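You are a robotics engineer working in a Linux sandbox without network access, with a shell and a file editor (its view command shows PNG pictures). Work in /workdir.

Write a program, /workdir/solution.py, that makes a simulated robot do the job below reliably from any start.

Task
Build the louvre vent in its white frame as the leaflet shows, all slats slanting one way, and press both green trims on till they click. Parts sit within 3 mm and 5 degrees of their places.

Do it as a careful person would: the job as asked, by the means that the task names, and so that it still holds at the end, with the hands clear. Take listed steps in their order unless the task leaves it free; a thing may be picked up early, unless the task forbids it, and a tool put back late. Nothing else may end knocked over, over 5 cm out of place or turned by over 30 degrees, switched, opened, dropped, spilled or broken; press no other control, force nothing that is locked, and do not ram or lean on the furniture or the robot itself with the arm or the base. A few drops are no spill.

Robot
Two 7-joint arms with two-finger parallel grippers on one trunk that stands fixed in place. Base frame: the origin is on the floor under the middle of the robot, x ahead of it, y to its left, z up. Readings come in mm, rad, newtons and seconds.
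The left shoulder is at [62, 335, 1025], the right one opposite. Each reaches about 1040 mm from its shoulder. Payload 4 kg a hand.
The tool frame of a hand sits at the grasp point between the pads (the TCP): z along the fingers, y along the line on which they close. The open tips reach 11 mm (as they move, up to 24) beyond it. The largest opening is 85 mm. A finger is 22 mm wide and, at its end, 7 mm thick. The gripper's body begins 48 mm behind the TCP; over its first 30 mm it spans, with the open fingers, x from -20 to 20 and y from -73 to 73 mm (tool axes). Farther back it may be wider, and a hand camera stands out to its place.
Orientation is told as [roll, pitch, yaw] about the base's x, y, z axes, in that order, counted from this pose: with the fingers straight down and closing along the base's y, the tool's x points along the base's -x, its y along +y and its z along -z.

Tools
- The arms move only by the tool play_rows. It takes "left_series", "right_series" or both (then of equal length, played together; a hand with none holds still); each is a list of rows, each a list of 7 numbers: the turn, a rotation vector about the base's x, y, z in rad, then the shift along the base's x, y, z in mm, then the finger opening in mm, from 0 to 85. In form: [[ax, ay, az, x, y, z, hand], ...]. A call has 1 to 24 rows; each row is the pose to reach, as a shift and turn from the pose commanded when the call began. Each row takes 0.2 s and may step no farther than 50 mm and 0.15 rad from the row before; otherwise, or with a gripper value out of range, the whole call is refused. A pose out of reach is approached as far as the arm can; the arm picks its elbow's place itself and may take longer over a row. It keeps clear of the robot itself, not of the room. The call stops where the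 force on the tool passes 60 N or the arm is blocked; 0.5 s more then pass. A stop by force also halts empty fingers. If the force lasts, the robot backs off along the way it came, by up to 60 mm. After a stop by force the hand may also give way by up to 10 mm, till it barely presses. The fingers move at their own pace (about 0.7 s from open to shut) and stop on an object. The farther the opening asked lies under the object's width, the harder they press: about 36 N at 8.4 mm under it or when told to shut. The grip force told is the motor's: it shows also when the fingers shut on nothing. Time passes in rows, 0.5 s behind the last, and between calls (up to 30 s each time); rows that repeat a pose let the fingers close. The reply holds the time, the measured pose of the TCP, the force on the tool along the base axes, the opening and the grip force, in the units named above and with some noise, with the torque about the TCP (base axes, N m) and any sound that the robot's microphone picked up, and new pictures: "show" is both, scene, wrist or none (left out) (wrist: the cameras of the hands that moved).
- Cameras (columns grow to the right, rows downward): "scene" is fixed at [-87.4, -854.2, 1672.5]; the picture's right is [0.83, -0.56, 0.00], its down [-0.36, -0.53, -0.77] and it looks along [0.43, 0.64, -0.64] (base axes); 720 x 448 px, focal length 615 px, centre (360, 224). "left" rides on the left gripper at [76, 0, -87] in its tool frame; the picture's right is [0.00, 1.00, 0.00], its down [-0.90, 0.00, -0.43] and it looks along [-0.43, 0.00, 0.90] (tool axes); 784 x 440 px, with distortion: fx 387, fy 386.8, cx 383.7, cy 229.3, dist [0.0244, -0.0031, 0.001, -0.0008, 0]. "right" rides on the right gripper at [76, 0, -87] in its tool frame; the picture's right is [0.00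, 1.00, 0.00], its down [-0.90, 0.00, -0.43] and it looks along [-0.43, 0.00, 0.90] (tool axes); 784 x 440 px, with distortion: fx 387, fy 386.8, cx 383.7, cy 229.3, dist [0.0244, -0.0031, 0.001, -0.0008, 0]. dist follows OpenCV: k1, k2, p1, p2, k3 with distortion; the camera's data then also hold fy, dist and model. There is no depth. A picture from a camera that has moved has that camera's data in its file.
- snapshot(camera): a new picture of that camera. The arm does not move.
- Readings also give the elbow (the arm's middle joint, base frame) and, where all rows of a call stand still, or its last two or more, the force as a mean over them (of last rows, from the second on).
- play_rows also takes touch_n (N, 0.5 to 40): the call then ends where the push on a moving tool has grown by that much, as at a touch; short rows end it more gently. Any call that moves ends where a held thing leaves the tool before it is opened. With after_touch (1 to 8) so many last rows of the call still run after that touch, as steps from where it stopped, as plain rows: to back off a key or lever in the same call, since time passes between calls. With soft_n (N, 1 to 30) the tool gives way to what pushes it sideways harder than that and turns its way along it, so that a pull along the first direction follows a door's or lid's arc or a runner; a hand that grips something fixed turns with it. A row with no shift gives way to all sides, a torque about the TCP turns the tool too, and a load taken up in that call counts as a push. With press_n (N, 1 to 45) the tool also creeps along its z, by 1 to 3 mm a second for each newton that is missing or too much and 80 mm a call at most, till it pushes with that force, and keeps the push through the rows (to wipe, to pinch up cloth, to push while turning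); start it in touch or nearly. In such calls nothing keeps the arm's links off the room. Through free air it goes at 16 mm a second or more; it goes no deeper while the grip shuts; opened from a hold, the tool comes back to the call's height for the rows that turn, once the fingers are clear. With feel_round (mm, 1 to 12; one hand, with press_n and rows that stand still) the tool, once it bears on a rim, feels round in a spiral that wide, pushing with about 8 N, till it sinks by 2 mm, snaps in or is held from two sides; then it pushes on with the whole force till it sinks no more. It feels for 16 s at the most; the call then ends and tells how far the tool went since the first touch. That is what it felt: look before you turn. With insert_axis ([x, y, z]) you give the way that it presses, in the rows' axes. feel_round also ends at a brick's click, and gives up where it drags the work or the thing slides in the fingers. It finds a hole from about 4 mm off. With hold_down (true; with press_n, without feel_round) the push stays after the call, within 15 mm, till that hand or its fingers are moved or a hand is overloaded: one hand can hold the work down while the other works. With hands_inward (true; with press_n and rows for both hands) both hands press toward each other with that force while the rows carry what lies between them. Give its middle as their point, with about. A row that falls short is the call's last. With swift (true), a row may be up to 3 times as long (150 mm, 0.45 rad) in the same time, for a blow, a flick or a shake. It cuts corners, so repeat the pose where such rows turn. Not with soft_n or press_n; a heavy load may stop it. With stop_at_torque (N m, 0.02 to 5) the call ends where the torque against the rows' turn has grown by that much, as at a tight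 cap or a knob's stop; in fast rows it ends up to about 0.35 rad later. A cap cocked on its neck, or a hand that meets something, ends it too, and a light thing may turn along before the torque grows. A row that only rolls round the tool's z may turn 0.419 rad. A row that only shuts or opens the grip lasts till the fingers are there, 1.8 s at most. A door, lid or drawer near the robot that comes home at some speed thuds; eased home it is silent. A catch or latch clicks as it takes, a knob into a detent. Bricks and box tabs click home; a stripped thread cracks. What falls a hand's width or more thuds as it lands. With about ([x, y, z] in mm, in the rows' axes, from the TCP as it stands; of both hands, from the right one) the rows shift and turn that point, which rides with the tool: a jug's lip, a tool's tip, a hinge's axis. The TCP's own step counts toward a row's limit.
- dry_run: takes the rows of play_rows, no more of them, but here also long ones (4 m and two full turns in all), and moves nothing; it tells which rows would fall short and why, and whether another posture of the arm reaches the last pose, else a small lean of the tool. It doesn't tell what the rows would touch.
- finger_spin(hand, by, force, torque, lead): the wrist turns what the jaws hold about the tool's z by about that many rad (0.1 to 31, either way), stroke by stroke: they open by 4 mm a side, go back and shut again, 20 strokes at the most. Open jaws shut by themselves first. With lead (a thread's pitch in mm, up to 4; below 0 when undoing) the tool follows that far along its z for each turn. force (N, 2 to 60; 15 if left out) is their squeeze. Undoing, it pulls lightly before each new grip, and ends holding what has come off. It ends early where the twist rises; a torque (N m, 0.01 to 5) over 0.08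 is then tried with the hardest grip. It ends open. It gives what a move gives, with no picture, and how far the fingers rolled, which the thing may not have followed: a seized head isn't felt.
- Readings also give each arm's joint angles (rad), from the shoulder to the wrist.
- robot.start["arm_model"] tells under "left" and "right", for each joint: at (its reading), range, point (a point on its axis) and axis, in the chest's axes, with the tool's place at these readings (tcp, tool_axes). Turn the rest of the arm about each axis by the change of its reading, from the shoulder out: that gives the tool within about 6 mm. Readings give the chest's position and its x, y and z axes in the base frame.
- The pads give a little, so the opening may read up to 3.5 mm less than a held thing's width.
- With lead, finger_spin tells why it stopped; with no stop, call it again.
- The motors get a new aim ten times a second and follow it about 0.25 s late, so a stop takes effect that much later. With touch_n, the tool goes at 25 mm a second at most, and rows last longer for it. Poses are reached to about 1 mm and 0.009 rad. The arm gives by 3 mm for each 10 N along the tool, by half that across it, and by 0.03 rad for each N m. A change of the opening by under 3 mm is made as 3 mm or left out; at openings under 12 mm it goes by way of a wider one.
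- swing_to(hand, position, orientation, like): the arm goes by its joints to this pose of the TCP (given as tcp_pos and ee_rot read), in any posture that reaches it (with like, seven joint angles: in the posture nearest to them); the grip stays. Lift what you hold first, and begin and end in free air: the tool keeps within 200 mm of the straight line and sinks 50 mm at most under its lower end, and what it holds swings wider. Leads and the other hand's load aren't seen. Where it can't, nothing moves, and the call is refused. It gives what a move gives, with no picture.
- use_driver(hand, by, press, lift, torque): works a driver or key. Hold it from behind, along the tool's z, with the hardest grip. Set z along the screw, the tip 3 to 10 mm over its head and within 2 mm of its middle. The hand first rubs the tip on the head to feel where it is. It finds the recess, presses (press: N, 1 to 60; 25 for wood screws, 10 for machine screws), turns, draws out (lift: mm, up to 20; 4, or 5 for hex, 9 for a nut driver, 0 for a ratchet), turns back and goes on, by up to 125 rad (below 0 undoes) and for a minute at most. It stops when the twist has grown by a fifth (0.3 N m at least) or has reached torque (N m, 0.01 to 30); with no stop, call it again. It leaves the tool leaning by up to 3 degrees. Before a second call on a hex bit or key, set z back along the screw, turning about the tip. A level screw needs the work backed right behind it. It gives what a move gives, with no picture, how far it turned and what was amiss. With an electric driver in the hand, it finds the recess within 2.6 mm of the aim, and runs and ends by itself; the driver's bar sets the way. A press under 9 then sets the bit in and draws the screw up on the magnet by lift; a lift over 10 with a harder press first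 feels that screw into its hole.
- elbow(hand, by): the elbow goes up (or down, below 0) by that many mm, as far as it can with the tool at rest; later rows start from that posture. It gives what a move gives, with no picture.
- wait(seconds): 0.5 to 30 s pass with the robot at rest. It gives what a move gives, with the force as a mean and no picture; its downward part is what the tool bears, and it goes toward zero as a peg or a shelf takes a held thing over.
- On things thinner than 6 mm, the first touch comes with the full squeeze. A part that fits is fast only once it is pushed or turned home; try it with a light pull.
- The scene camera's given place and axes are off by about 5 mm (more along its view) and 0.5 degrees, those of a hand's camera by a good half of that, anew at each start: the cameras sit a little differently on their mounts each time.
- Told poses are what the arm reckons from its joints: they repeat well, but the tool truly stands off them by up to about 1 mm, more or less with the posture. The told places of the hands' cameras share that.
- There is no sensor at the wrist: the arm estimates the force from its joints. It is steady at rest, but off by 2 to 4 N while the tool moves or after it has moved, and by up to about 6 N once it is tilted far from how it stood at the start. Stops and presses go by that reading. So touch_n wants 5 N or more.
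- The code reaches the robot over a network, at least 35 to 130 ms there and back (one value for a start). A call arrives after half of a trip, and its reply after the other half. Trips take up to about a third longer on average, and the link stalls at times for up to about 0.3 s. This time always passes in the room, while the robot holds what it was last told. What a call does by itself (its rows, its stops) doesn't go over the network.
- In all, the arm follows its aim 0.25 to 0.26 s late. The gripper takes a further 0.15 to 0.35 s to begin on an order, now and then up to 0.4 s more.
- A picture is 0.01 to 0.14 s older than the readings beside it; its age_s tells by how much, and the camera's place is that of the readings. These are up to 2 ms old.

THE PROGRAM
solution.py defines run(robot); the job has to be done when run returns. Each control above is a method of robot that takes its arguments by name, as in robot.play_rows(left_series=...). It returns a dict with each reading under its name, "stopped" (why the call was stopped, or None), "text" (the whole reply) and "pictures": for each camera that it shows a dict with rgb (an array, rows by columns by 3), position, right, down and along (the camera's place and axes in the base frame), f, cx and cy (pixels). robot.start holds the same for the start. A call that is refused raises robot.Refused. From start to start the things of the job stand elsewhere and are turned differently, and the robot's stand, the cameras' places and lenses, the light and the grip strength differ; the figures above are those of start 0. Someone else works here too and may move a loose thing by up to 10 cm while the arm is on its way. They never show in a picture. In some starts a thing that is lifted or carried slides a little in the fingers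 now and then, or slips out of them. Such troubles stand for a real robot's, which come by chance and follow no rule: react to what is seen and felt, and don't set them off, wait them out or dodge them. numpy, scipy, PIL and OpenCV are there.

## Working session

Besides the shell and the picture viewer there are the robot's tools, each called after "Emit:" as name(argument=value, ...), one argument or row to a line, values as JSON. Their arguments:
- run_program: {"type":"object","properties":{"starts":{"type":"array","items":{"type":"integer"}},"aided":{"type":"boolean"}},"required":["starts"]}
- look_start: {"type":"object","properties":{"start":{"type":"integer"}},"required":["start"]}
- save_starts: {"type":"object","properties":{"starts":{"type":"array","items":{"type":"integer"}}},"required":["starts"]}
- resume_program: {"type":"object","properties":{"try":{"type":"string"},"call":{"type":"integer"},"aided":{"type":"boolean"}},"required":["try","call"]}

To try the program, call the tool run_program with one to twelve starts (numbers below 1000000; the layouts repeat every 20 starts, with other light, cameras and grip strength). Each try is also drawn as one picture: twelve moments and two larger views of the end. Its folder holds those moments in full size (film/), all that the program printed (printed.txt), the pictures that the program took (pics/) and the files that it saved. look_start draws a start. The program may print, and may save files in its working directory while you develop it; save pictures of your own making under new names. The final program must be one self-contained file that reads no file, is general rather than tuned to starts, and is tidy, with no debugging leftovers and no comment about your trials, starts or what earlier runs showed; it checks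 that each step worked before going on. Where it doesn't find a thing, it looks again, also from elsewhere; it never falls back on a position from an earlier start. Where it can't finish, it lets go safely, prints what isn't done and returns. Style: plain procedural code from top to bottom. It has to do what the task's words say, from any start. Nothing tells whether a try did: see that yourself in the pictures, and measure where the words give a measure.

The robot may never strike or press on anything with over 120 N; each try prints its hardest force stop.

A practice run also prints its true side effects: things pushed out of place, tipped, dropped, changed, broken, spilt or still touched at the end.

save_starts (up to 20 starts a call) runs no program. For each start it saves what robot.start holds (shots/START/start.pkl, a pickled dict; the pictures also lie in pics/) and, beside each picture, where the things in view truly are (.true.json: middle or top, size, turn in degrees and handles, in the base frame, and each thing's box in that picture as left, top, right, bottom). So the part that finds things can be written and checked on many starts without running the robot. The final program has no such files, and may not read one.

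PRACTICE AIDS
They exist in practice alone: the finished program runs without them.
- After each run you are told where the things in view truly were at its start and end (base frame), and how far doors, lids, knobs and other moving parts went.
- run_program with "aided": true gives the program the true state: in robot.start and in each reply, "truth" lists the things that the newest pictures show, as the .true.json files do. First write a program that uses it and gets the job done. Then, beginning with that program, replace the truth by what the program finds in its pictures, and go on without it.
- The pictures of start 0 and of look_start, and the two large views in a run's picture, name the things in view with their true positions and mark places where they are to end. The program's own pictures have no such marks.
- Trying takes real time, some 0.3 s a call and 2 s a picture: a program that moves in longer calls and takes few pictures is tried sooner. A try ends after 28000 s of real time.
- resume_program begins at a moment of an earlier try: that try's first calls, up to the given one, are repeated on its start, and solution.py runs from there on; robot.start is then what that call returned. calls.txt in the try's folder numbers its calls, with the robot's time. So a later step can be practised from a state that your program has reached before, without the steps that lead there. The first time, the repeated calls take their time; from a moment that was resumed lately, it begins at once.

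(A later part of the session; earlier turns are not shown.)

View /workdir/m0.png

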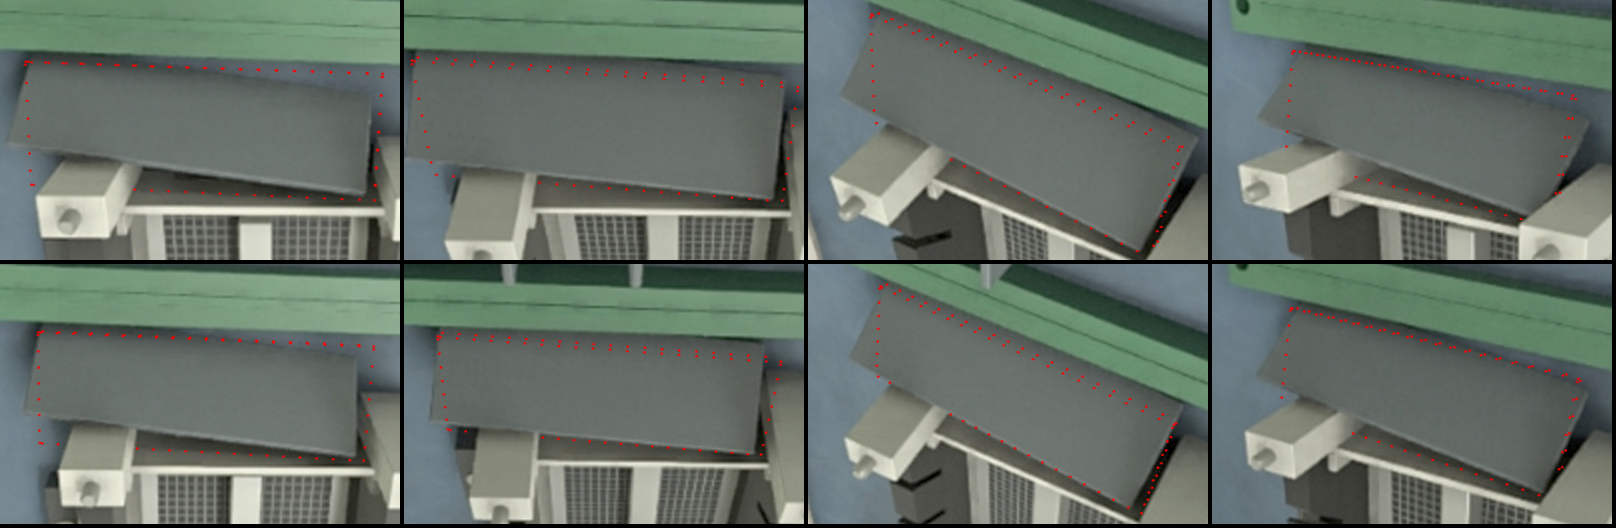

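```bash
cd /workdir && cat dev/build.sh && wc -l src/* && cat src/a_geo.py src/b_vis.py
```

```text
#!/bin/bash
# usage: build.sh [extra file]  (dev build)
cd /workdir
cat src/a_geo.py dev/debug.py src/b_vis.py src/c_mot.py $(ls src/d_*.py src/e_*.py src/f_*.py 2>/dev/null) $1 > solution.py
python3 -m py_compile solution.py
  199 src/a_geo.py
  206 src/b_vis.py
  160 src/c_mot.py
  171 src/d_find.py
  195 src/d_lost.py
  492 src/e_job.py
 1423 total
"""Builds the louvre vent: screen, two slat holders, eight slats, two trims.

Lengths are in mm and angles in degrees; a pose is a 4 x 4 matrix. In a part's own axes x runs
across it, y along it and z up from its underside. The frame's x points away from the robot.
"""
import itertools

import cv2
import numpy as np
from scipy.spatial.transform import Rotation

inv = np.linalg.inv
norm = np.linalg.norm


# ---------------------------------------------------------------- poses

def pose(p=(0, 0, 0), roll=0.0, pitch=0.0, yaw=0.0):
    T = np.eye(4)
    T[:3, :3] = Rotation.from_euler("xyz", [roll, pitch, yaw], degrees=True).as_matrix()
    T[:3, 3] = p
    return T


def nudge(d):
    """The pose for three shifts and a rotation vector."""
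    T = np.eye(4)
    T[:3, :3] = Rotation.from_rotvec(np.radians(d[3:])).as_matrix()
    T[:3, 3] = d[:3]
    return T


def offset(A, B):
    """The nudge that leads from A to B, in A's axes."""
    D = inv(A) @ B
    return np.r_[D[:3, 3], np.degrees(Rotation.from_matrix(D[:3, :3]).as_rotvec())]


def put(T, points):
    return np.asarray(points, float) @ T[:3, :3].T + T[:3, 3]


def shifted(T, by):
    return pose(by) @ T


def raised(T, by):
    return T @ pose((0, 0, by))


def wrap(angle):
    return (angle + 180) % 360 - 180


def heading(v):
    return np.degrees(np.arctan2(v[1], v[0]))


# ---------------------------------------------------------------- shapes

def loop(corners):
    return list(zip(corners, corners[1:] + corners[:1]))


def mirrored(pairs, axes=(0, 1)):
    for axis in axes:
        flip = 1 - 2 * np.eye(3)[axis]
        pairs = pairs + [(flip * p, flip * q) for p, q in pairs]
    return pairs


def box_edges(lo, hi):
    corners = list(itertools.product(*zip(lo, hi)))
    return [(corners[i], corners[i | b]) for i in range(8) for b in (1, 2, 4) if not i & b]


def shape(edges, boxes, step=3.0, colour=None):
    """Points along a thing's edges, to match with pictures, and the boxes that it fills."""
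    points, tangents = [], []
    for p, q in np.array(edges, float):
        length = norm(q - p)
        n = max(1, int(length / (step if length > 30 else step / 2)))
        points += [p + (q - p) * (k + 0.5) / n for k in range(n)]
        tangents += [(q - p) / length] * n
    return {"points": np.array(points), "tangents": np.array(tangents), "colour": colour,
            "boxes": np.sort(np.array(boxes, float).reshape(-1, 2, 3), axis=1)}


def merged(things, at):
    """Several things, given as (shape, pose), as one shape in the axes of a pose."""
    parts = [(form, inv(at) @ T) for form, T in things]
    return {"points": np.concatenate([put(T, form["points"]) for form, T in parts]),
            "tangents": np.concatenate([form["tangents"] @ T[:3, :3].T for form, T in parts]), "parts": parts}


def skin(form):
    """Points all over the boxes that a thing fills."""
    if "skin" not in form:
        points = []
        for (lo, hi), axis in itertools.product(form["boxes"], range(3)):
            ticks = [np.linspace(a, b, 2 if k == axis else int((b - a) / 3) + 2) for k, (a, b) in enumerate(zip(lo, hi))]
            points.append(np.stack(np.meshgrid(*ticks), -1).reshape(-1, 3))
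        form["skin"] = np.concatenate(points)
    return form["skin"]


def within(form, T, points, margin):
    """Which of the points lie in a thing at T, deeper than the margin."""
    P = put(inv(T), points)[:, None]
    return ((P > form["boxes"][:, 0] + margin) & (P < form["boxes"][:, 1] - margin)).all(2).any(1)


def frame_shape():
    edges = [((65, 0, 36), (65, 143, 36)), ((62, 0, 36), (62, 140, 36)),
             ((0, 143, 36), (44, 143, 36)), ((0, 140, 36), (44, 140, 36)),
             ((44.7, 139, 36), (44.7, 132, 36)), ((48, 139, 36), (48, 132, 36)),
             ((44.7, 132, 36), (48, 132, 36)), ((34, 0, 3), (34, 128, 3)), ((0, 128, 3), (34, 128, 3)),
             ((65, 157, 0), (65, 157, POST_TOP)), ((65, 143, 36), (65, 143, POST_TOP)),
             ((44, 157, 12), (44, 157, POST_TOP)), ((44, 143, 36), (44, 143, POST_TOP))]
    edges += loop([(44, 143, POST_TOP), (65, 143, POST_TOP), (65, 157, POST_TOP), (44, 157, POST_TOP)])
    boxes = [((62, 0, 0), (65, 143, 36)), ((0, 140, 0), (65, 143, 36)), ((44, 143, 0), (65, 157, POST_TOP)),
             ((44.7, 132, 0), (48, 140, 36)), ((34, 0, 0), (65, 143, 3)), ((0, 128, 0), (65, 143, 3)),
             ((51.5, 147, 0), (57.5, 153, PIN_TOP)), ((65, 78, 0), (82, 122, 12)), ((0, 143, 0), (30, 160, 12))]
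    return shape(mirrored(edges), mirrored(boxes))


def screen_shape():
    edges = [((43, 0, 3), (43, 138.5, 3)), ((0, 138.5, 3), (43, 138.5, 3)),
             ((6, 0, 18), (6, 130, 18)), ((0, 130, 18), (6, 130, 18))]
    return shape(mirrored(edges), [((-43, -138.5, 0), (43, 138.5, 3)), ((-6, -130, 0), (6, 130, 18))])


def holder_shape(telling=False):
    """The slots' mouths lean toward -y. With telling, only the edges that show which way round it is."""
    slope = np.tan(np.radians(SLANT))
    middles = FIRST_SLOT - SLOT_PITCH * np.arange(8)
    edges = [((x, y + side + 6 * slope, 38), (x, y + side + 18 * slope, 26))
             for y, x, side in itertools.product(middles, (-6, 6), (-2.35, 2.35))]
    edges += [(p, q) for p, q in box_edges((-6, -139, 0), (6, 139, 44)) if p[1] == q[1]]
    if not telling:
        edges += mirrored([((6, -139, 0), (6, 139, 0))], (0,))
        for a, b in zip(np.r_[139, middles - 4.9], np.r_[middles + 2.35, -139]):
            edges += [(p, q) for p, q in loop([(-6, a, 44), (6, a, 44), (6, b, 44), (-6, b, 44)])
                      if abs(p[1] + q[1]) < 278]
    return shape(edges, [((-6, -139, 0), (6, 139, 44))], colour="dark")


def trim_shape():
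    edges = box_edges((-10.5, -157, 0), (10.5, 157, 12))
    ring = [(3.6 * np.cos(a), 150 + 3.6 * np.sin(a), 12) for a in np.radians(np.arange(0, 360, 30))]
    return shape(edges + mirrored(loop(ring), (1,)), [((-10.5, -157, 0), (10.5, 157, 12))], colour="green")


def slat_shape():
    box = (-1.5, -60.5, 0), (1.5, 60.5, 42)
    return shape(box_edges(*box), [box], step=2.0)


def rack_shape():
    boxes = mirrored([((-139, 0, 0), (139, 45, 7.5)), ((-139, 34, 0), (139, 45, 22))], (1,))
    return shape([e for box in boxes for e in box_edges(*box)], boxes, step=6.0)


def pad_shape():
    """The edges of the wide open finger pads, in the tool's axes."""
    edges = [((11, 44.16, -26), (11, 44.16, 9)), ((11, 49.3, -26), (11, 49.3, 9)),
             ((11, 44.7, -27), (11, 48.8, -27)), ((11, 44.2, 10.3), (11, 48.8, 10.3)),
             ((-11, 42.75, -15), (-11, 42.75, 7)), ((7, 42.5, 10.1), (-5, 42.5, 10.1))]
    return shape(mirrored(edges, (1,)), [], step=1.0)


def tip_reach(opening):
    """How far the fingertips reach beyond the TCP."""
    return np.sqrt(57.5 ** 2 - (opening / 2 - 5.7) ** 2) - 33.7


def hand_boxes(opening):
    """One half of a hand: four boxes of the finger, then the body, the wrist and the camera."""
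    y, tip = opening / 2, tip_reach(opening)
    return np.array([((-11, y, tip - 38), (11, y + 7, tip)), ((-8, y, tip - 20), (8, y + 12, tip - 6)),
                     ((-13, y, tip - 40), (13, y + 18, tip - 20)), ((-14, y + 2, tip - 62), (14, y + 33, tip - 40)),
                     ((-20, 0, -100), (20, 73, -48)), ((-45, 0, -330), (45, 45, -100)),
                     ((45, 0, -170), (100, 30, -100))])


def hand_shape(opening, boxes=7):
    return shape([], mirrored(list(hand_boxes(opening)[:boxes]), (1,)))


SLANT = 32.5        # the slots' lean from upright
SLOT_PITCH = 32.0
FIRST_SLOT = 109.85  # the middle of the leftmost slot at the holder's top
SLOT_DEPTH = 25.5   # from there along the slot to a seated slat's lower edge
FLOOR, WALL_TOP, POST_TOP, PIN_TOP = 3.0, 36.0, 62.6, 70.0
SHAPES = {"frame": frame_shape(), "screen": screen_shape(), "holder": holder_shape(),
          "holder marks": holder_shape(True), "trim": trim_shape(), "slat": slat_shape(), "rack": rack_shape(), "pads": pad_shape()}
MOUNT = pose((76, 0, -87), pitch=-25.5) @ pose(yaw=90)   # a hand's camera in its tool axes
FINGERS_DOWN = pose(pitch=180)
HAND = hand_shape(85)


# ---------------------------------------------------------------- matching shapes with pictures

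def view_of(picture):
    T = pose(picture["position"])
    axes = np.array([picture["right"], picture["down"], picture["along"]]).T
    T[:3, :3] = Rotation.from_matrix(axes).as_matrix()
    return {"pose": T, "image": cv2.GaussianBlur(picture["rgb"].astype(np.float32), (0, 0), 0.6),
            "focal": np.array([picture["f"], picture.get("fy", picture["f"])]),
            "centre": np.array([picture["cx"], picture["cy"]]),
            "dist": picture.get("dist", np.zeros(5)), "hands": []}


def pixels(view, T, points):
    """Where the points of a thing at T show in the picture, and which of them lie inside it."""
    C = put(inv(view["pose"]) @ T, points)
    depth = np.maximum(C[..., 2], 1.0)
    x, y = np.clip(C[..., 0] / depth, -2, 2), np.clip(C[..., 1] / depth, -2, 2)
    k1, k2, p1, p2, k3 = view["dist"]
    r2 = x * x + y * y
    gain = 1 + r2 * (k1 + r2 * (k2 + r2 * k3))
    u = x * gain + 2 * p1 * x * y + p2 * (r2 + 2 * x * x)
    v = y * gain + p1 * (r2 + 2 * y * y) + 2 * p2 * x * y
    q = np.stack([u, v], -1) * view["focal"] + view["centre"]
    size = np.array(view["image"].shape[1::-1])
    return q, (C[..., 2] > 20) & (q > 3).all(-1) & (q < size - 4).all(-1)


def hidden(view, T, points, things, margin=0.0):
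    """Which points of a thing at T lie behind the things, given as (shape, pose)."""
    behind = np.zeros(len(points), bool)
    for other, at in things:
        P = put(inv(at) @ T, points)
        ray = put(inv(at), view["pose"][:3, 3]) - P
        ray[np.abs(ray) < 1e-9] = 1e-9
        for lo, hi in other["boxes"]:
            a, b = (lo - margin - P) / ray, (hi + margin - P) / ray
            near, far = np.minimum(a, b).max(1), np.maximum(a, b).min(1)
            behind |= (near < far) & (far > 0) & (near < 1)
    return behind


def scan(view, form, T, reach, others):
    """The picture's contrast across each visible edge point, in half pixels out to reach."""
    q, ok = pixels(view, T, form["points"])
    P, D, q = form["points"][ok], form["tangents"][ok], q[ok]
    along = pixels(view, T, P + D)[0] - q
    distance = norm(put(T, P) - view["pose"][:3, 3], axis=1)
    ok = norm(along, axis=1) > 0.25 * view["focal"][0] / distance
    itself = [(part, T @ at) for part, at in form.get("parts", [(form, np.eye(4))])]
    ok &= ~hidden(view, T, P, itself + list(others), -0.15) & ~hidden(view, T, P, view["hands"], 0.5)
    P, q, along = P[ok], q[ok], along[ok] / norm(along[ok], axis=1, keepdims=True)
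    across = along[:, ::-1] * [1, -1]
    steps = np.arange(-reach - 0.5, reach + 0.75, 0.5)
    strip = np.zeros((len(P), len(steps), 3), np.float32)
    for side in range(-2, 3) if len(P) else ():
        grid = ((q + side * along)[:, None] + steps[:, None] * across[:, None]).astype(np.float32)
        strip += cv2.remap(view["image"], grid, None, cv2.INTER_CUBIC, borderMode=cv2.BORDER_REPLICATE) / 5
    contrast = norm(strip[:, 2:] - strip[:, :-2], axis=-1)
    if form.get("colour") and len(P):
        grid = (q[:, None] + steps[1:-1, None] * across[:, None]).astype(np.float32)
        mask = cv2.remap(colour_masks(view)[form["colour"]].astype(np.float32), grid, None, cv2.INTER_LINEAR)
        contrast *= 0.03 + 0.97 * cv2.dilate(mask, np.ones((1, 9), np.uint8))
    level = strip[:, 1:-1].mean(-1) + 40
    moves = [((pixels(view, T @ nudge(0.1 * d), P)[0] - q) * across).sum(1) / 0.1 for d in np.eye(6)]
    return contrast, level, np.array(moves).T


def scan_all(views, form, T, reach, others):
    return [np.concatenate(part) for part in zip(*[scan(v, form, T, reach, others) for v in views])]


def nearest_edges(contrast, level, within):
    """For each edge point, the distance in pixels to the picture's edge, and how far to trust it."""
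    steps = (np.arange(contrast.shape[1]) - contrast.shape[1] // 2) / 2
    merit = np.zeros(contrast.shape)
    mid = contrast[:, 1:-1]
    merit[:, 1:-1] = mid * (mid >= contrast[:, :-2]) * (mid > contrast[:, 2:])
    merit *= np.exp(-(steps / within) ** 2) * (np.abs(steps) <= within)
    i, k = np.arange(len(contrast)), np.clip(merit.argmax(1), 1, len(steps) - 2)
    a, b, c = contrast[i, k - 1], contrast[i, k], contrast[i, k + 1]
    miss = steps[k] + np.clip(0.25 * (a - c) / np.minimum(a - 2 * b + c, -1e-6), -0.5, 0.5)
    return miss, np.clip((b / level[i, k] - 0.02) / 0.04, 0, 1) * (merit[i, k] > 0)


def sweep(views, form, T, axes, span, others):
    """Tries a grid of nudges along some axes, ever finer, for the one that lays most edges on edges."""
    for _ in range(4):
        moves = scan_all(views, form, T, 1, others)[2][:, axes]
        if len(moves) < 10:
            break
        swing = np.maximum(np.percentile(np.abs(moves), 98, axis=0) * span, 0.1)
        step = max(0.6, (np.prod(2 * swing) / 6000) ** (1 / len(axes)))
        reach = int(min(swing.sum(), 120)) + 3
        contrast, level, moves = scan_all(views, form, T, reach, others)
        response = contrast / (contrast + 0.08 * level)
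        response = cv2.dilate(response, np.ones((1, 2 * int(step) + 1), np.uint8))
        response[:, [0, -1]] = response.mean()
        ticks = np.ceil(swing / step)
        grid = np.array(list(itertools.product(*[np.arange(-n, n + 1) / n for n in ticks])))
        index = np.rint(2 * (grid * span @ moves[:, axes].T + reach)).astype(int).clip(0, 4 * reach)
        score = response[np.arange(len(response)), index].mean(1) - 0.002 * (grid ** 2).sum(1)
        best = np.zeros(6)
        best[axes] = grid[score.argmax()] * span
        T = T @ nudge(best)
        if step <= 0.6:
            break
        span = np.minimum(span, 2 * span / ticks)
    return T


def doubt_of(*spreads):
    return np.diag(np.square(spreads, dtype=float))


def locate(views, form, guess, doubt, others=(), stages=(), telling=(0, 1)):
    """Fits a shape's edges to pictures, from a guess whose doubt is a covariance in its own axes.

    Returns the pose, the doubt that is left, and between them the share of the visible edge points
    that match: of all, and of those that tell about each of the telling axes, whichever is least.
    """
    T = guess
    for axes in stages:
        T = sweep(views, form, T, axes, 2 * np.sqrt(np.diag(doubt))[axes], others)
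    for within in (3.0, 2.0, 1.5, 1.5):
        contrast, level, moves = scan_all(views, form, T, 4, others)
        if len(moves) < 10:
            return guess, 0.0, doubt
        miss, trust = nearest_edges(contrast, level, within)
        d, pull = np.zeros(6), inv(doubt) @ offset(T, guess)
        for _ in range(5):
            weight = 0.3 * trust / (1 + (3 * (miss - moves @ d) / within) ** 2)
            stiffness = moves.T @ (moves * weight[:, None]) + inv(doubt)
            d = np.linalg.solve(stiffness, moves.T @ (weight * miss) + pull)
        T = T @ nudge(d)
    hits, say = trust * (np.abs(miss - moves @ d) < 0.8), moves[:, list(telling)] ** 2 + 1e-3
    return T, min([hits.mean(), *(hits @ say / say.sum(0))]), inv(stiffness)


def camera_mount(views):
    """A hand camera's true place in the tool's axes, from pictures of the wide open fingers."""
    views = [dict(v, pose=MOUNT, hands=[]) for v in views]
    T, match, _ = locate(views, SHAPES["pads"], np.eye(4), doubt_of(4, 3, 5, 0.3, 0.3, 0.3), (), [[0, 1, 2]])
    return inv(T) @ MOUNT, match


# ---------------------------------------------------------------- finding things on the table

def colour_masks(view):
    """Masks from 0 to 1 of the parts' colours, taken relative to the blue table top."""
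    if "masks" not in view:
        r, g, b = np.log(cv2.GaussianBlur(view["image"], (0, 0), 0.7).clip(0, 255) + 6).transpose(2, 0, 1)
        blue, green = b - r, g - (r + b) / 2
        table = blue > np.percentile(blue, 95) - 0.12
        light, blue, green = [c - np.median(c[table]) for c in (g, blue, green)]
        leafy = np.clip((green - 0.08) / 0.12, 0, 1)
        brown = np.clip((-0.5 - blue) / 0.15, 0, 1)
        grey = np.clip((-0.12 - blue) / 0.12, 0, 1) * (1 - leafy) * (1 - brown)
        view["masks"] = {"green": leafy, "brown": brown, "grey": grey,
                         "white": grey * np.clip((light + 0.05) / 0.25, 0, 1),
                         "dark": np.maximum(grey, np.clip((-0.55 - light) / 0.2, 0, 1) * (1 - leafy) * (1 - brown))
                         * np.clip((0.15 - light) / 0.25, 0, 1)}
    return view["masks"]


def plan_map(views, colour, heights, area, cell, others=()):
    """A map of the table (rows: x, columns: y): 1 where the colour shows at all heights, -1 where
    it doesn't, 0 where no picture tells."""
    xs, ys = np.arange(*area[0], cell), np.arange(*area[1], cell)
    low = np.full(len(xs) * len(ys), np.inf, np.float32)
    for view, z in itertools.product(views, heights):
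        P = np.stack(np.broadcast_arrays(xs[:, None], ys, z), -1).reshape(-1, 3)
        q, ok = pixels(view, np.eye(4), P)
        ok[ok] = ~hidden(view, np.eye(4), P[ok], view["hands"] + list(others), 1.0)
        q = np.rint(q[ok]).astype(int)
        low[ok] = np.minimum(low[ok], colour_masks(view)[colour][q[:, 1], q[:, 0]])
    return np.where(np.isinf(low), 0, 2 * low - 1).reshape(len(xs), len(ys)).astype(np.float32)


def rectangles(chart, area, cell, size, hole=(0, 0), rim=7.0, count=3):
    """The best places (score up to 1, x, y, yaw) of a rectangle with a free rim on a map."""
    n = int((np.hypot(*size) / 2 + rim) / cell) + 2
    gx, gy = np.mgrid[-n:n + 1, -n:n + 1] * cell
    best, turn = np.full(chart.shape, -1.0), np.zeros(chart.shape)
    for yaw in np.arange(-90, 90, 2.0):
        c, s = np.cos(np.radians(yaw)), np.sin(np.radians(yaw))
        u, v = np.abs(c * gx + s * gy), np.abs(c * gy - s * gx)
        out = np.maximum(u - size[0] / 2, v - size[1] / 2)
        within = np.maximum(u - hole[0] / 2, v - hole[1] / 2) < 0
        body = (out <= 0) & ~within
        free = ((out > 2) & (out <= rim + 2)) | within
        ends = (u <= size[0] / 2) & (np.abs(out) < 12) & (v > size[1] / 2 - 12)
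        kernel = 0.55 * body / body.sum() - 0.3 * free / free.sum() - 0.15 * ends * np.sign(v - size[1] / 2) / ends.sum()
        score = cv2.filter2D(chart, -1, kernel.astype(np.float32), borderType=cv2.BORDER_CONSTANT)
        turn[score > best] = yaw
        best = np.maximum(best, score)
    found = []
    X, Y = np.mgrid[:chart.shape[0], :chart.shape[1]] * cell
    for _ in range(count):
        i = np.unravel_index(best.argmax(), best.shape)
        found.append((best[i], area[0][0] + X[i], area[1][0] + Y[i], turn[i]))
        c, s = np.cos(np.radians(turn[i])), np.sin(np.radians(turn[i]))
        dx, dy = X - X[i], Y - Y[i]
        best[(np.abs(c * dx + s * dy) < size[0] * 0.9) & (np.abs(c * dy - s * dx) < size[1] * 0.7)] = -1
    return found
```

```bash
cd /workdir && cat src/c_mot.py src/d_find.py
```

```text
# ---------------------------------------------------------------- the arms

OTHER = {"left": "right", "right": "left"}
SIDE = {"left": 1, "right": -1}
bot = {}      # the robot, its newest readings, the poses and openings asked, the cameras' mounts
placed = {}   # name: pose of each thing whose place is known
mislaid = []  # (kind, last pose) of each part that has to be looked for


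def order(control, **arguments):
    reply = inject(control, arguments) or getattr(bot["robot"], control)(**arguments)  #D
    bot["read"].update(reply)
    trace(control, arguments, reply)  #D
    return reply


def tool(hand):
    read = bot["read"]
    return pose(read[hand + "_tcp_pos"], *np.degrees(read[hand + "_ee_rot"])) @ FINGERS_DOWN


def opening(hand):
    return bot["read"][hand + "_finger_gap"]


def from_shoulder(hand, T):
    """From a hand's shoulder to its wrist, with the tool at T."""
    return put(T, (0, 0, -310)) - np.add(bot["read"]["chest position"], (62, 335 * SIDE[hand], 0))


def hand_yaw(T):
    _, _, z, w = Rotation.from_matrix((T @ FINGERS_DOWN)[:3, :3]).as_quat()
    return 2 * np.degrees(np.arctan2(z, w))


def strain(hand, T):
    """0 for a pose that the arm reaches with ease, over 1 for one that it may not reach."""
    arm = from_shoulder(hand, T)
    twist = abs(wrap(hand_yaw(T) - heading(arm) - 180))
    length = norm(arm)
    dip = np.arccos(np.clip((length ** 2 + 314 ** 2 - 421 ** 2) / (628 * length), -1, 1)) - np.arcsin(arm[2] / length)
    forearm = np.r_[arm[:2] / norm(arm[:2]) * np.cos(dip), -np.sin(dip)]
    bend = np.degrees(np.arccos(np.clip(forearm @ T[:3, 2], -1, 1)))
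    elbow_out = norm(arm[:2]) - 314 * np.cos(dip)
    return max(0.0, (length - 680) / 40, (300 - length) / 50, (twist - 125) / 25, (bend - 105) / 12,
               (110 - elbow_out) / 70)


def play(hand, poses, grip=None, **options):
    """Plays tool poses as rows, and keeps track of the commanded pose that rows count from."""
    if grip is not None:
        bot["grip"][hand] = grip
    start, aim = bot["aim"][hand], poses[-1]
    rows = [[*Rotation.from_matrix(T[:3, :3] @ start[:3, :3].T).as_rotvec(), *(T - start)[:3, 3], bot["grip"][hand]]
            for T in poses]
    reply = order("play_rows", **{hand + "_series": np.array(rows).tolist()}, **options)
    if reply["stopped"]:
        way = offset(start, aim)
        aim = start @ nudge(way * (offset(start, tool(hand)) @ way) / (way @ way + 1e-9))
    miss = offset(aim, tool(hand))
    if norm(miss[:3]) > 5 or norm(miss[3:]) > 2 or "now the measured one" in reply["text"]:
        aim = tool(hand)
    elif norm(offset(start, aim)) > 1 and not options:
        aim = aim @ nudge(0.25 * miss)
    bot["aim"][hand] = aim
    return reply


def go(hand, goal, grip=None, step=35.0, **options):
    """Moves the tool straight to the goal, turning the way round that the wrist allows.

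    Returns whether it got there without a stop.
    """
    for _ in range(4):
        start = bot["aim"][hand]
        yaws = hand_yaw(start), hand_yaw(goal)
        swing = wrap(heading(from_shoulder(hand, goal)) - heading(from_shoulder(hand, start)))
        wrist = np.degrees(bot["read"][hand + "_joint angles"][6])
        turn = min(wrap(yaws[1] - yaws[0]) + np.array([0, -360, 360]),
                   key=lambda a: max(abs(wrist - SIDE[hand] * (a - swing)), 165))
        leans = [pose(yaw=-yaw) @ T for yaw, T in zip(yaws, (start, goal))]
        lean = offset(*leans) * [0, 0, 0, 1, 1, 1]
        shift = (goal - start)[:3, 3]
        n = int(max(norm(shift) / step, (abs(turn) + norm(lean)) / 6.5)) + 1
        shares = np.arange(1, n + 1) / n if n < 3 else np.r_[0.4, np.arange(1, n), n - 0.4, n] / n
        poses = [pose(yaw=yaws[0] + turn * s) @ leans[0] @ nudge(lean * s) for s in shares[:24]]
        for T, s in zip(poses, shares):
            T[:3, 3] = start[:3, 3] + shift * s
        if play(hand, poses, grip, **options)["stopped"]:
            return False
        left = offset(tool(hand), goal)
        if norm(left[:3]) < 4 and norm(left[3:]) < 2:
            return True
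        log("  SHORT", hand, left) if len(shares) <= 24 else 0  #D
        if len(shares) <= 24:
            bot["aim"][hand] = tool(hand)
        if norm(offset(start, tool(hand))) < 1:
            break
    return False


def travel(hand, goal, grip=None):
    """Goes up, across at a safe height and down to the goal."""
    here = bot["aim"][hand]
    if norm(offset(here, goal)) < 2 and grip in (None, bot["grip"][hand]):
        return True
    height = max(table_height() + 130, min(here[2, 3], goal[2, 3]))
    for T in (here, goal):
        if T[2, 3] < height - 3 and not go(hand, shifted(T, (0, 0, height - T[2, 3])), grip):
            return False
    return go(hand, goal, grip)


def set_fingers(hand, width):
    play(hand, [bot["aim"][hand]] * 2, width)


def look(hand):
    """A picture from a hand's camera, with the camera's true place and what both hands hide."""
    view = view_of(play(hand, [bot["aim"][hand]], show="wrist")["pictures"][hand])
    view["tool"] = view["pose"] @ inv(MOUNT)
    view["tool"][:3, 3] = tool(hand)[:3, 3]
    view["pose"] = view["tool"] @ bot["mount"][hand]
    view["hands"] = [(hand_shape(opening(hand), 5), view["tool"]),
                     (hand_shape(opening(OTHER[hand])), tool(OTHER[hand]))]
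    keep(view, hand)  #D
    return view


def rest_pose(hand):
    """Out of the other hand's way, with its side of the table in view."""
    return pose((520, 25 + 365 * SIDE[hand], 1040), yaw=-90 * SIDE[hand]) @ FINGERS_DOWN


def swing_to_rest(hand):
    """Also brings the arm into its plain posture, elbow up."""
    T = rest_pose(hand)
    try:
        order("swing_to", hand=hand, position=T[:3, 3].tolist(), orientation=[0, 0, np.radians(hand_yaw(T))],
              like=[0.0, 0.4, 0.0, 1.4, 0.0, 1.35, -1.5])
    except bot["robot"].Refused as refusal:
        log("  REFUSED", refusal)  #D
        bot["aim"][hand] = tool(hand)
        travel(hand, T)
    bot["aim"][hand] = tool(hand)


def twisted(hand):
    """Whether the arm has drifted far from its plain posture."""
    angles = bot["read"][hand + "_joint angles"]
    return angles[1] < 0 or abs(angles[2]) > 1.0


def rest(hand):
    if not travel(hand, rest_pose(hand), 85) or twisted(hand):
        log("  UNTWIST", hand, bot["read"][hand + "_joint angles"])  #D
        if tool(hand)[2, 3] > table_height() + 125:
            swing_to_rest(hand)


# ---------------------------------------------------------------- finding the parts

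TABLE = 740.0
OUTLINES = {   # colour, heights at which it shows, outline, hole in it
    "frame": ("grey", (3,), (130, 290), (68, 256)),
    "screen": ("grey", (3,), (86, 277), (0, 0)),
    "holder": ("dark", (3, 40), (12, 278), (0, 0)),
    "trim": ("green", (1, 11), (21, 314), (0, 0)),
    "rack": ("brown", (8,), (92, 272), (0, 0))}
CORES = {"frame": ("white", 55, 2), "screen": ("white", 0, 9), "holder": ("dark", 0, 12),
         "trim": ("green", 0, 6), "slat": ("grey", 0, 32)}   # colour, x and z of a line inside it


def kind_of(name):
    return name.split()[0]


def known(*but):
    return [(SHAPES[kind_of(name)], T) for name, T in placed.items() if name not in but]


def loose(kind):
    return [name for name in placed if name.startswith(kind + " loose")]


def note_loose(kind, T):
    name = next(name for k in itertools.count() if (name := f"{kind} loose {k}") not in placed)
    placed[name] = T
    return name


def table_height():
    return placed["frame"][2, 3] if "frame" in placed else TABLE


def work_area():
    if "frame" not in placed:
        return (300, 820), (-350, 400)
    x, y, _ = placed["frame"][:3, 3]
    return (x - 360, x + 230), (y - 520, y + 520)


def outlines(kind, views, others, count):
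    """Rough poses of the things of one kind on the table."""
    colour, heights, size, hole = OUTLINES[kind]
    chart = plan_map(views, colour, table_height() + np.array(heights), work_area(), 3.0, others)
    return [pose((x, y, table_height()), yaw=yaw)
            for score, x, y, yaw in rectangles(chart, work_area(), 3.0, size, hole, count=count) if score > 0.25]


def colour_share(kind, views, T, others):
    """How much of a thing at T shows its proper colour."""
    colour, x, z = CORES[kind]
    core = np.array([(x, y, z) for y in np.linspace(-0.9, 0.9, 40) * SHAPES[kind]["boxes"][0, 1, 1]])
    seen = [0.0]
    for view in views:
        q, ok = pixels(view, T, core)
        q = np.rint(q[ok & ~hidden(view, T, core, others + view["hands"], 1.0)]).astype(int)
        seen += list(colour_masks(view)[colour][q[:, 1], q[:, 0]])
    return np.mean(seen)


def slots_match(kind, views, T, others):
    """For a holder, how well its slots' slant matches the pictures."""
    if kind != "holder":
        return 0.0
    return locate(views, SHAPES["holder marks"], T, doubt_of(*[0.03] * 6), others)[1]


def own_axes(T):
    """The numbers of a part's axes (three shifts, three turns) in the order across, along, up."""
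    return np.array([0, 1, 2, 3, 4, 5] if abs(T[2, 2]) > abs(T[2, 0]) else [2, 1, 0, 5, 4, 3])


def refine(kind, views, guess, others, telling=(0, 1)):
    """How well a thing that lies near the guess matches the pictures, and its exact pose."""
    fits, axes = [], own_axes(guess)
    for turn in (0, 180) if kind == "holder" and guess[2, 2] > 0.99 else (0,):
        doubt = doubt_of(*np.array([4, 6, 1.2 if "frame" in placed else 4, 0.3, 0.3, 2])[axes])
        T, match, doubt = locate(views, SHAPES[kind], guess @ pose(yaw=turn), doubt, others,
                                 (axes[[0, 5]], axes[[1, 2]], axes[[0, 2, 5]]), axes[list(telling)])
        colour = colour_share(kind, views, T, others)
        log("    refine", kind, match, colour, slots_match(kind, views, T, others), offset(placed.get("frame", np.eye(4)), T), np.sqrt(np.diag(doubt))[:3])  #D
        if np.diag(doubt)[axes[list(telling)]].max() > 5 or colour < 0.5:
            match = 0.0
        fits.append((match + slots_match(kind, views, T, others), match, T))
    return max(fits, key=lambda fit: fit[0])[1:]


def search(kind, views, others, count=1):
    """The poses of up to count things of one kind that the pictures show on the table."""
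    found = []
    for guess in outlines(kind, views, others, count + 3):
        match, T = refine(kind, views, guess, others + [(SHAPES[kind], U) for U in found])
        if match > 0.5 and all(norm((T - U)[:3, 3]) > 10 for U in found):
            found.append(T)
        if len(found) == count:
            break
    return found


def anchored(view, at, others=(), fixed=("frame",)):
    """Corrects a camera's place so that the fixed things show where they are known to be.

    Returns the view and the doubt that is left, in the axes of a pose nearby.
    """
    form = merged([(SHAPES[kind_of(name)], placed[name]) for name in fixed], at)
    prior = doubt_of(0.8, 0.8, 0.8, 0.2, 0.2, 0.2)
    T, match, doubt = locate([view], form, at, prior, known(*fixed) + list(others), ([0, 1], [0, 2], [1, 2]))
    log("    anchor", view.get("id"), match, offset(at, T), np.sqrt(np.diag(doubt)))  #D
    return (dict(view, pose=at @ inv(T) @ view["pose"]), doubt) if match > 0.6 else (view, prior)


def look_from(hand, x, y, height):
    """A picture of the table from above a spot given relative to the frame."""
    travel(hand, pose(placed["frame"][:3, 3] + (x, y, height), yaw=-90 * SIDE[hand]) @ FINGERS_DOWN, 85)
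    return look(hand)


def find_frame():
    """Calibrates the hands' cameras and finds the frame. Returns the pictures taken."""
    views = []
    for hand in OTHER:
        swing_to_rest(hand)
    for hand in OTHER:
        view = look(hand)
        mount, match = camera_mount([view, view_of(bot["robot"].start["pictures"][hand])])
        log("mount", hand, offset(MOUNT, mount), match)  #D
        if match > 0.6:
            bot["mount"][hand] = mount
        views.append(dict(view, pose=view["tool"] @ bot["mount"][hand]))
    for x, y in ((480, 150), (620, 100), (480, 0), (620, 250), (None, None)):
        found = search("frame", views[-2:], [])
        if found or x is None:
            break
        go("left", pose((x, y, 1040), yaw=-90) @ FINGERS_DOWN)
        views.append(look("left"))
    if found:
        placed["frame"] = found[0]
    return views


def survey(views):
    """Notes the places of the frame, the rack and the loose parts."""
    near = []
    for hand in OTHER:
        near.append(look_from(hand, -70, 130 * SIDE[hand], 230))
        go(hand, rest_pose(hand))
    fits = [refine("frame", [view], placed["frame"], []) for view in near]
    seen = [offset(placed["frame"], T) for match, T in fits if match > 0.5]
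    if seen:
        F = placed["frame"] @ nudge(np.mean(seen, axis=0))
        placed["frame"] = pose(F[:3, 3], yaw=heading(F[:, 0]))
    views = [anchored(view, placed["frame"])[0] for view in views[:2] + near]
    for kind, count in (("screen", 1), ("trim", 2), ("holder", 2)):
        for T in search(kind, views, known(), count):
            note_loose(kind, T)
    row = [(SHAPES["slat"], pose((34 * (k - 3.5), 0, 8))) for k in range(8)]
    for guess in outlines("rack", views, known(), 1):
        guess = guess @ pose(yaw=90 if guess[1, 0] < 0 else -90)
        T, match, _ = locate(views, merged(row, np.eye(4)), guess, doubt_of(22, 6, 1, 0.3, 0.3, 2),
                             known() + [(SHAPES["rack"], guess)], ([0, 5], [1], [0, 5]))
        log("rack", match, offset(guess, T))  #D
        if match > 0.4:
            placed["rack"] = T
            for _, at in row:
                note_loose("slat", T @ at)
    for name, T in placed.items():  #D
        log(name, T[:3, 3], heading(T[:, 0]))  #D
```

```bash
cd /workdir && cat src/d_lost.py
```

```text
# ---------------------------------------------------------------- finding a part that lies anyhow

DICE = np.random.default_rng(0)


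def clues(view, kind, others):
    """Maps of the edges that no known thing explains (their direction doubled, as a complex number)
    and of the plain areas in a part's colour."""
    light = np.log(view["image"] + 25)
    slopes = cv2.Sobel(light, -1, 1, 0) / 8 + 1j * cv2.Sobel(light, -1, 0, 1) / 8
    power = (np.abs(slopes) ** 2).sum(-1)
    edges = (slopes ** 2).sum(-1) / (power + 0.03 ** 2)
    plain = colour_masks(view)[CORES[kind][0] if kind != "screen" else "grey"].copy()
    if kind in ("slat", "trim"):
        plain *= (1 - cv2.GaussianBlur(np.abs(edges), (0, 0), 1.5)) * (1 - 0.5 * colour_masks(view)["white"])
    for form, T in others:
        outline = shape([edge for box in form["boxes"] for edge in box_edges(*box)], [])
        q, ok = pixels(view, T, outline["points"])
        ok[ok] = ~hidden(view, T, outline["points"][ok], others, -0.15)
        ends = pixels(view, T, (outline["points"] + 2 * outline["tangents"])[ok])[0]
        for a, b in zip(np.rint(2 * q[ok] - ends).astype(int), np.rint(ends).astype(int)):
            (u0, v0), (u1, v1) = np.maximum(np.minimum(a, b) - 2, 0), np.maximum(a, b) + 3
            patch = edges[v0:v1, u0:u1]
            patch[(patch * np.conj(complex(*(b - a)) ** 2)).real < -0.8 * np.abs(patch) * norm(b - a) ** 2] *= 0.3
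    return edges.astype(np.complex64), plain.astype(np.float32)


def box_scores(views, maps, half, poses):
    """How well a box, centred at each of many poses, lies on the clues."""
    signs = np.array([s for s in itertools.product((-1, 0, 1), repeat=3) if np.count_nonzero(s) in (1, 2)])
    sizes = np.where(signs == 0, half, 1).prod(1)
    face = np.count_nonzero(signs, axis=1) == 1
    rows = [(s * half + (s == 0) * half * t, s, f) for s, size, f in zip(signs, sizes, face)
            for n in [int(round(size ** 0.5 / 8)) if f else int(round(size ** 0.5 / 1.3)) * (size > 5)]
            for t in (np.arange(n) + 0.5) / max(n, 1) * 2 - 1]
    points, signs, face = [np.array(column) for column in zip(*rows)]
    R, p = poses[:, :3, :3], poses[:, None, :3, 3]
    P = points @ R.transpose(0, 2, 1) + p
    ahead = P[:, ~face] + (signs[~face] == 0) @ R.transpose(0, 2, 1)
    total = np.zeros(len(poses))
    for view, (edges, plain) in zip(views, maps):
        eye = (view["pose"][:3, 3] - p) @ R
        q, inside = pixels(view, np.eye(4), P)
        shown = (signs * eye > half).any(-1)
        u, v = np.rint(q * inside[..., None]).astype(int).transpose(2, 0, 1)
        along = (pixels(view, np.eye(4), ahead)[0] - q[:, ~face]) @ [1, 1j]
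        on_edge = -(edges[v[:, ~face], u[:, ~face]] * np.conj(along ** 2)).real / (np.abs(along) ** 2 + 0.1)
        for value, part, weight in ((on_edge, ~face, 1.0), (plain[v[:, face], u[:, face]], face, 0.4)):
            total += weight * (value * (shown & inside)[:, part]).sum(1) / (shown[:, part].sum(1) + 1e-6)
    return total / len(views)


def jittered(poses, spreads):
    steps = DICE.normal(size=(len(poses), 6)) * spreads * DICE.uniform(0.1, 1, (len(poses), 1))
    moves = np.tile(np.eye(4), (len(poses), 1, 1))
    moves[:, :3, :3] = Rotation.from_rotvec(np.radians(steps[:, 3:])).as_matrix()
    moves[:, :3, 3] = steps[:, :3]
    return poses @ moves


def middle_of(kind):
    return pose(SHAPES[kind]["boxes"][0].mean(0))


def half_size(kind):
    return np.ptp(SHAPES[kind]["boxes"][0], axis=0) / 2


def scattered(kind, last, spread, n=100000):
    """Random poses of the middle of a part that has fallen from its last pose."""
    half, wide = half_size(kind), DICE.uniform(0.3, 1.6, n)
    turns = np.c_[DICE.choice((0, 90), n) * (kind != "screen") + wide * DICE.normal(0, 22, n),
                  wide * DICE.normal(0, 900 / half[1], n),
                  heading(last[:, 1]) - 90 + wide * DICE.normal(0, 30 * spread / half[1], n)]
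    poses = np.tile(np.eye(4), (n, 1, 1))
    poses[:, :3, :3] = Rotation.from_euler("yxz", turns, degrees=True).as_matrix()
    poses[:, :2, 3] = last[:2, 3] + DICE.normal(0, spread, (n, 2))
    poses[:, 2, 3] = table_height() + np.abs(poses[:, 2, :3]) @ half + 55 * DICE.random(n) ** 2
    return poses


def bred(kind, views, others, poses):
    """Varies poses of a part's middle and keeps the better ones, round by round in sharper pictures.

    Returns the best few that differ.
    """
    half, sharp = half_size(kind), [clues(view, kind, others) for view in views]
    swing = np.degrees(1 / np.array([half[1], max(half[0], half[2], 15), half[1]]))
    for blur, count, brood in ((7, 2000, 0), (7, 1200, 8), (6, 800, 12), (5, 500, 16), (4, 300, 20), (3, 200, 30),
                               (2.2, 120, 30), (1.6, 80, 40), (1.2, 60, 50), (1.0, 60, 50)):
        maps = [((blur + 1) / 2 * (cv2.GaussianBlur(e.real, (0, 0), blur) + 1j * cv2.GaussianBlur(e.imag, (0, 0), blur)),
                 cv2.GaussianBlur(c, (0, 0), blur / 2)) for e, c in sharp]
        spreads = 1.3 * blur * np.r_[1, half[1] / 25, 1, swing]
        family = np.array([poses] + [jittered(poses, spreads) for _ in range(brood)])
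        flat = family.reshape(-1, 4, 4)
        scores = np.concatenate([box_scores(views, maps, half, flat[i:i + 1000]) for i in range(0, len(flat), 1000)])
        sunk = table_height() + np.abs(flat[:, 2, :3]) @ half - flat[:, 2, 3]
        scores = (scores - 0.03 * np.maximum(sunk - 1, 0)).reshape(brood + 1, -1)
        ranks = np.argsort(-scores.max(0))[:count]
        poses = family[scores.argmax(0)[ranks], ranks]
    log("    bred", scores.max(0)[ranks][[0, 1, 2, 5, 10, 20]])  #D
    unlike = []
    for T in poses:
        if all(norm((T - U)[:3, 3]) > 5 or abs(T[:3, 0] @ U[:3, 0]) < 0.98 for U in unlike):
            unlike.append(T)
    return unlike[:4]


def settled(kind, views, guess, others):
    """How well a part that lies anyhow near the guess matches the pictures, and its exact pose."""
    length = half_size(kind)[1]
    doubt = doubt_of(1.5, length / 10, 1.5, 90 / length, 2.2, 90 / length)
    T, _, doubt = locate(views, SHAPES[kind], guess, doubt, others, ([1],))
    T, match, _ = locate(views, SHAPES[kind], T, doubt + doubt_of(0.5, 2, 0.5, 0.3, 0.5, 0.3), others, ([1],), ())
    return match, T


def best_of(kind, views, others, middles, like):
    """The match and the pose of the best of a few candidates for a part's middle.

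    Of the ways round that look alike, it takes the one nearest to a given pose.
    """
    solid = np.concatenate([put(T, skin(form)) for form, T in others])
    flips, fits = [pose(), pose(pitch=180), pose(yaw=180), pose(roll=180)], []
    for middle in middles:
        guesses = sorted((middle @ flip @ inv(middle_of(kind)) for flip in flips),
                         key=lambda T: -3 * T[:3, 2] @ like[:3, 2] - T[:3, 1] @ like[:3, 1])
        for guess in guesses[:4 if kind == "holder" else 1]:
            match, T = settled(kind, views, guess, others)
            colour = colour_share(kind, views, T, others)
            clash = within(SHAPES[kind], T, solid, 1.0 if kind == "slat" else 2.5).sum()
            log("    fallen", kind, match, slots_match(kind, views, T, others), colour, clash, offset(placed["frame"], T))  #D
            match *= colour > 0.5 and clash < 100
            fits.append((match + colour + slots_match(kind, views, T, others), match, T))
    return max(fits, key=lambda fit: fit[0])[1:]


def look_round(spot, distance):
    """Pictures of a spot on the table from four sides."""
    plans = []
    for hand, sideways, back in itertools.product(OTHER, (-6, 4, 14), (-5, 5, 15, 25)):
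        stops = [pose(spot, roll=roll - sideways * SIDE[hand], pitch=pitch - back) @ pose(yaw=-90 * SIDE[hand])
                 @ FINGERS_DOWN @ pose((0.4 * distance - 76, 0, 87 - distance))
                 for roll, pitch in ((-12, 14), (12, 14), (12, -14), (-12, -14))]
        cost = sum(5 * strain(hand, T) + norm(from_shoulder(hand, T)) / 400 for T in stops)
        plans.append((cost + (sideways + abs(back)) / 15 + DICE.random(), hand, stops))
    _, hand, stops = min(plans, key=lambda plan: plan[0])
    rest(OTHER[hand])
    views = []
    for T in stops:
        travel(hand, T, 85)
        views.append(anchored(look(hand), placed["frame"])[0])
    return views


def recheck_loose(views, spot):
    """Notes anew the long loose parts near a spot, which a falling one may have moved."""
    for name in loose("screen") + loose("holder") + loose("trim"):
        kind, T = kind_of(name), placed[name]
        if norm(put(T, SHAPES[kind]["points"]) - spot, axis=1).min() < 110:
            match, U = refine(kind, views, T, known(name), (0,))
            if match > 0.4:
                placed[name] = U
            else:
                mislaid.append((kind, placed.pop(name)))


def find_again(kind, last):
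    """Looks for a part where it was last, then round that spot, then all over the table.

    Returns the name under which it is noted, or None.
    """
    ring = [(0, 0), (0, 0), (0, -100), (0, 100), (-100, 0), (80, 0)] if last is not None else []
    spots = [shifted(last, (x, y, 0)) for x, y in ring]
    spots += [placed["frame"] @ pose((x, y, 0), yaw=90 * (abs(y) > 150)) for x, y in
              ((-150, 0), (-40, 260), (-40, -240), (0, 0), (-200, 250), (-200, -250), (-40, 420), (-40, -420))]
    for k, near in enumerate(spots):
        for _ in range(3):
            spot = np.r_[(near @ middle_of(kind))[:2, 3], table_height() + 20]
            views = look_round(spot, 270 if kind == "slat" else 330)
            recheck_loose(views, spot)
            poses = scattered(kind, near @ middle_of(kind), 60 if k else 35)
            match, T = best_of(kind, views, known(), bred(kind, views, known(), poses), pose())
            if match < 0.6 and kind != "slat":
                match, T = next(((0.6, U) for U in search(kind, views, known())), (match, T))
            log("  FOUND" if match >= 0.55 else "  not found", kind, match, offset(placed["frame"], T), "up", T[2, :3])  #D
            note(kind, T, views)  #D
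            if match >= 0.55 and norm((T @ middle_of(kind))[:2, 3] - spot[:2]) < 70:
                return note_loose(kind, T)
            if match < 0.3:
                break
            near = T
    return None
```

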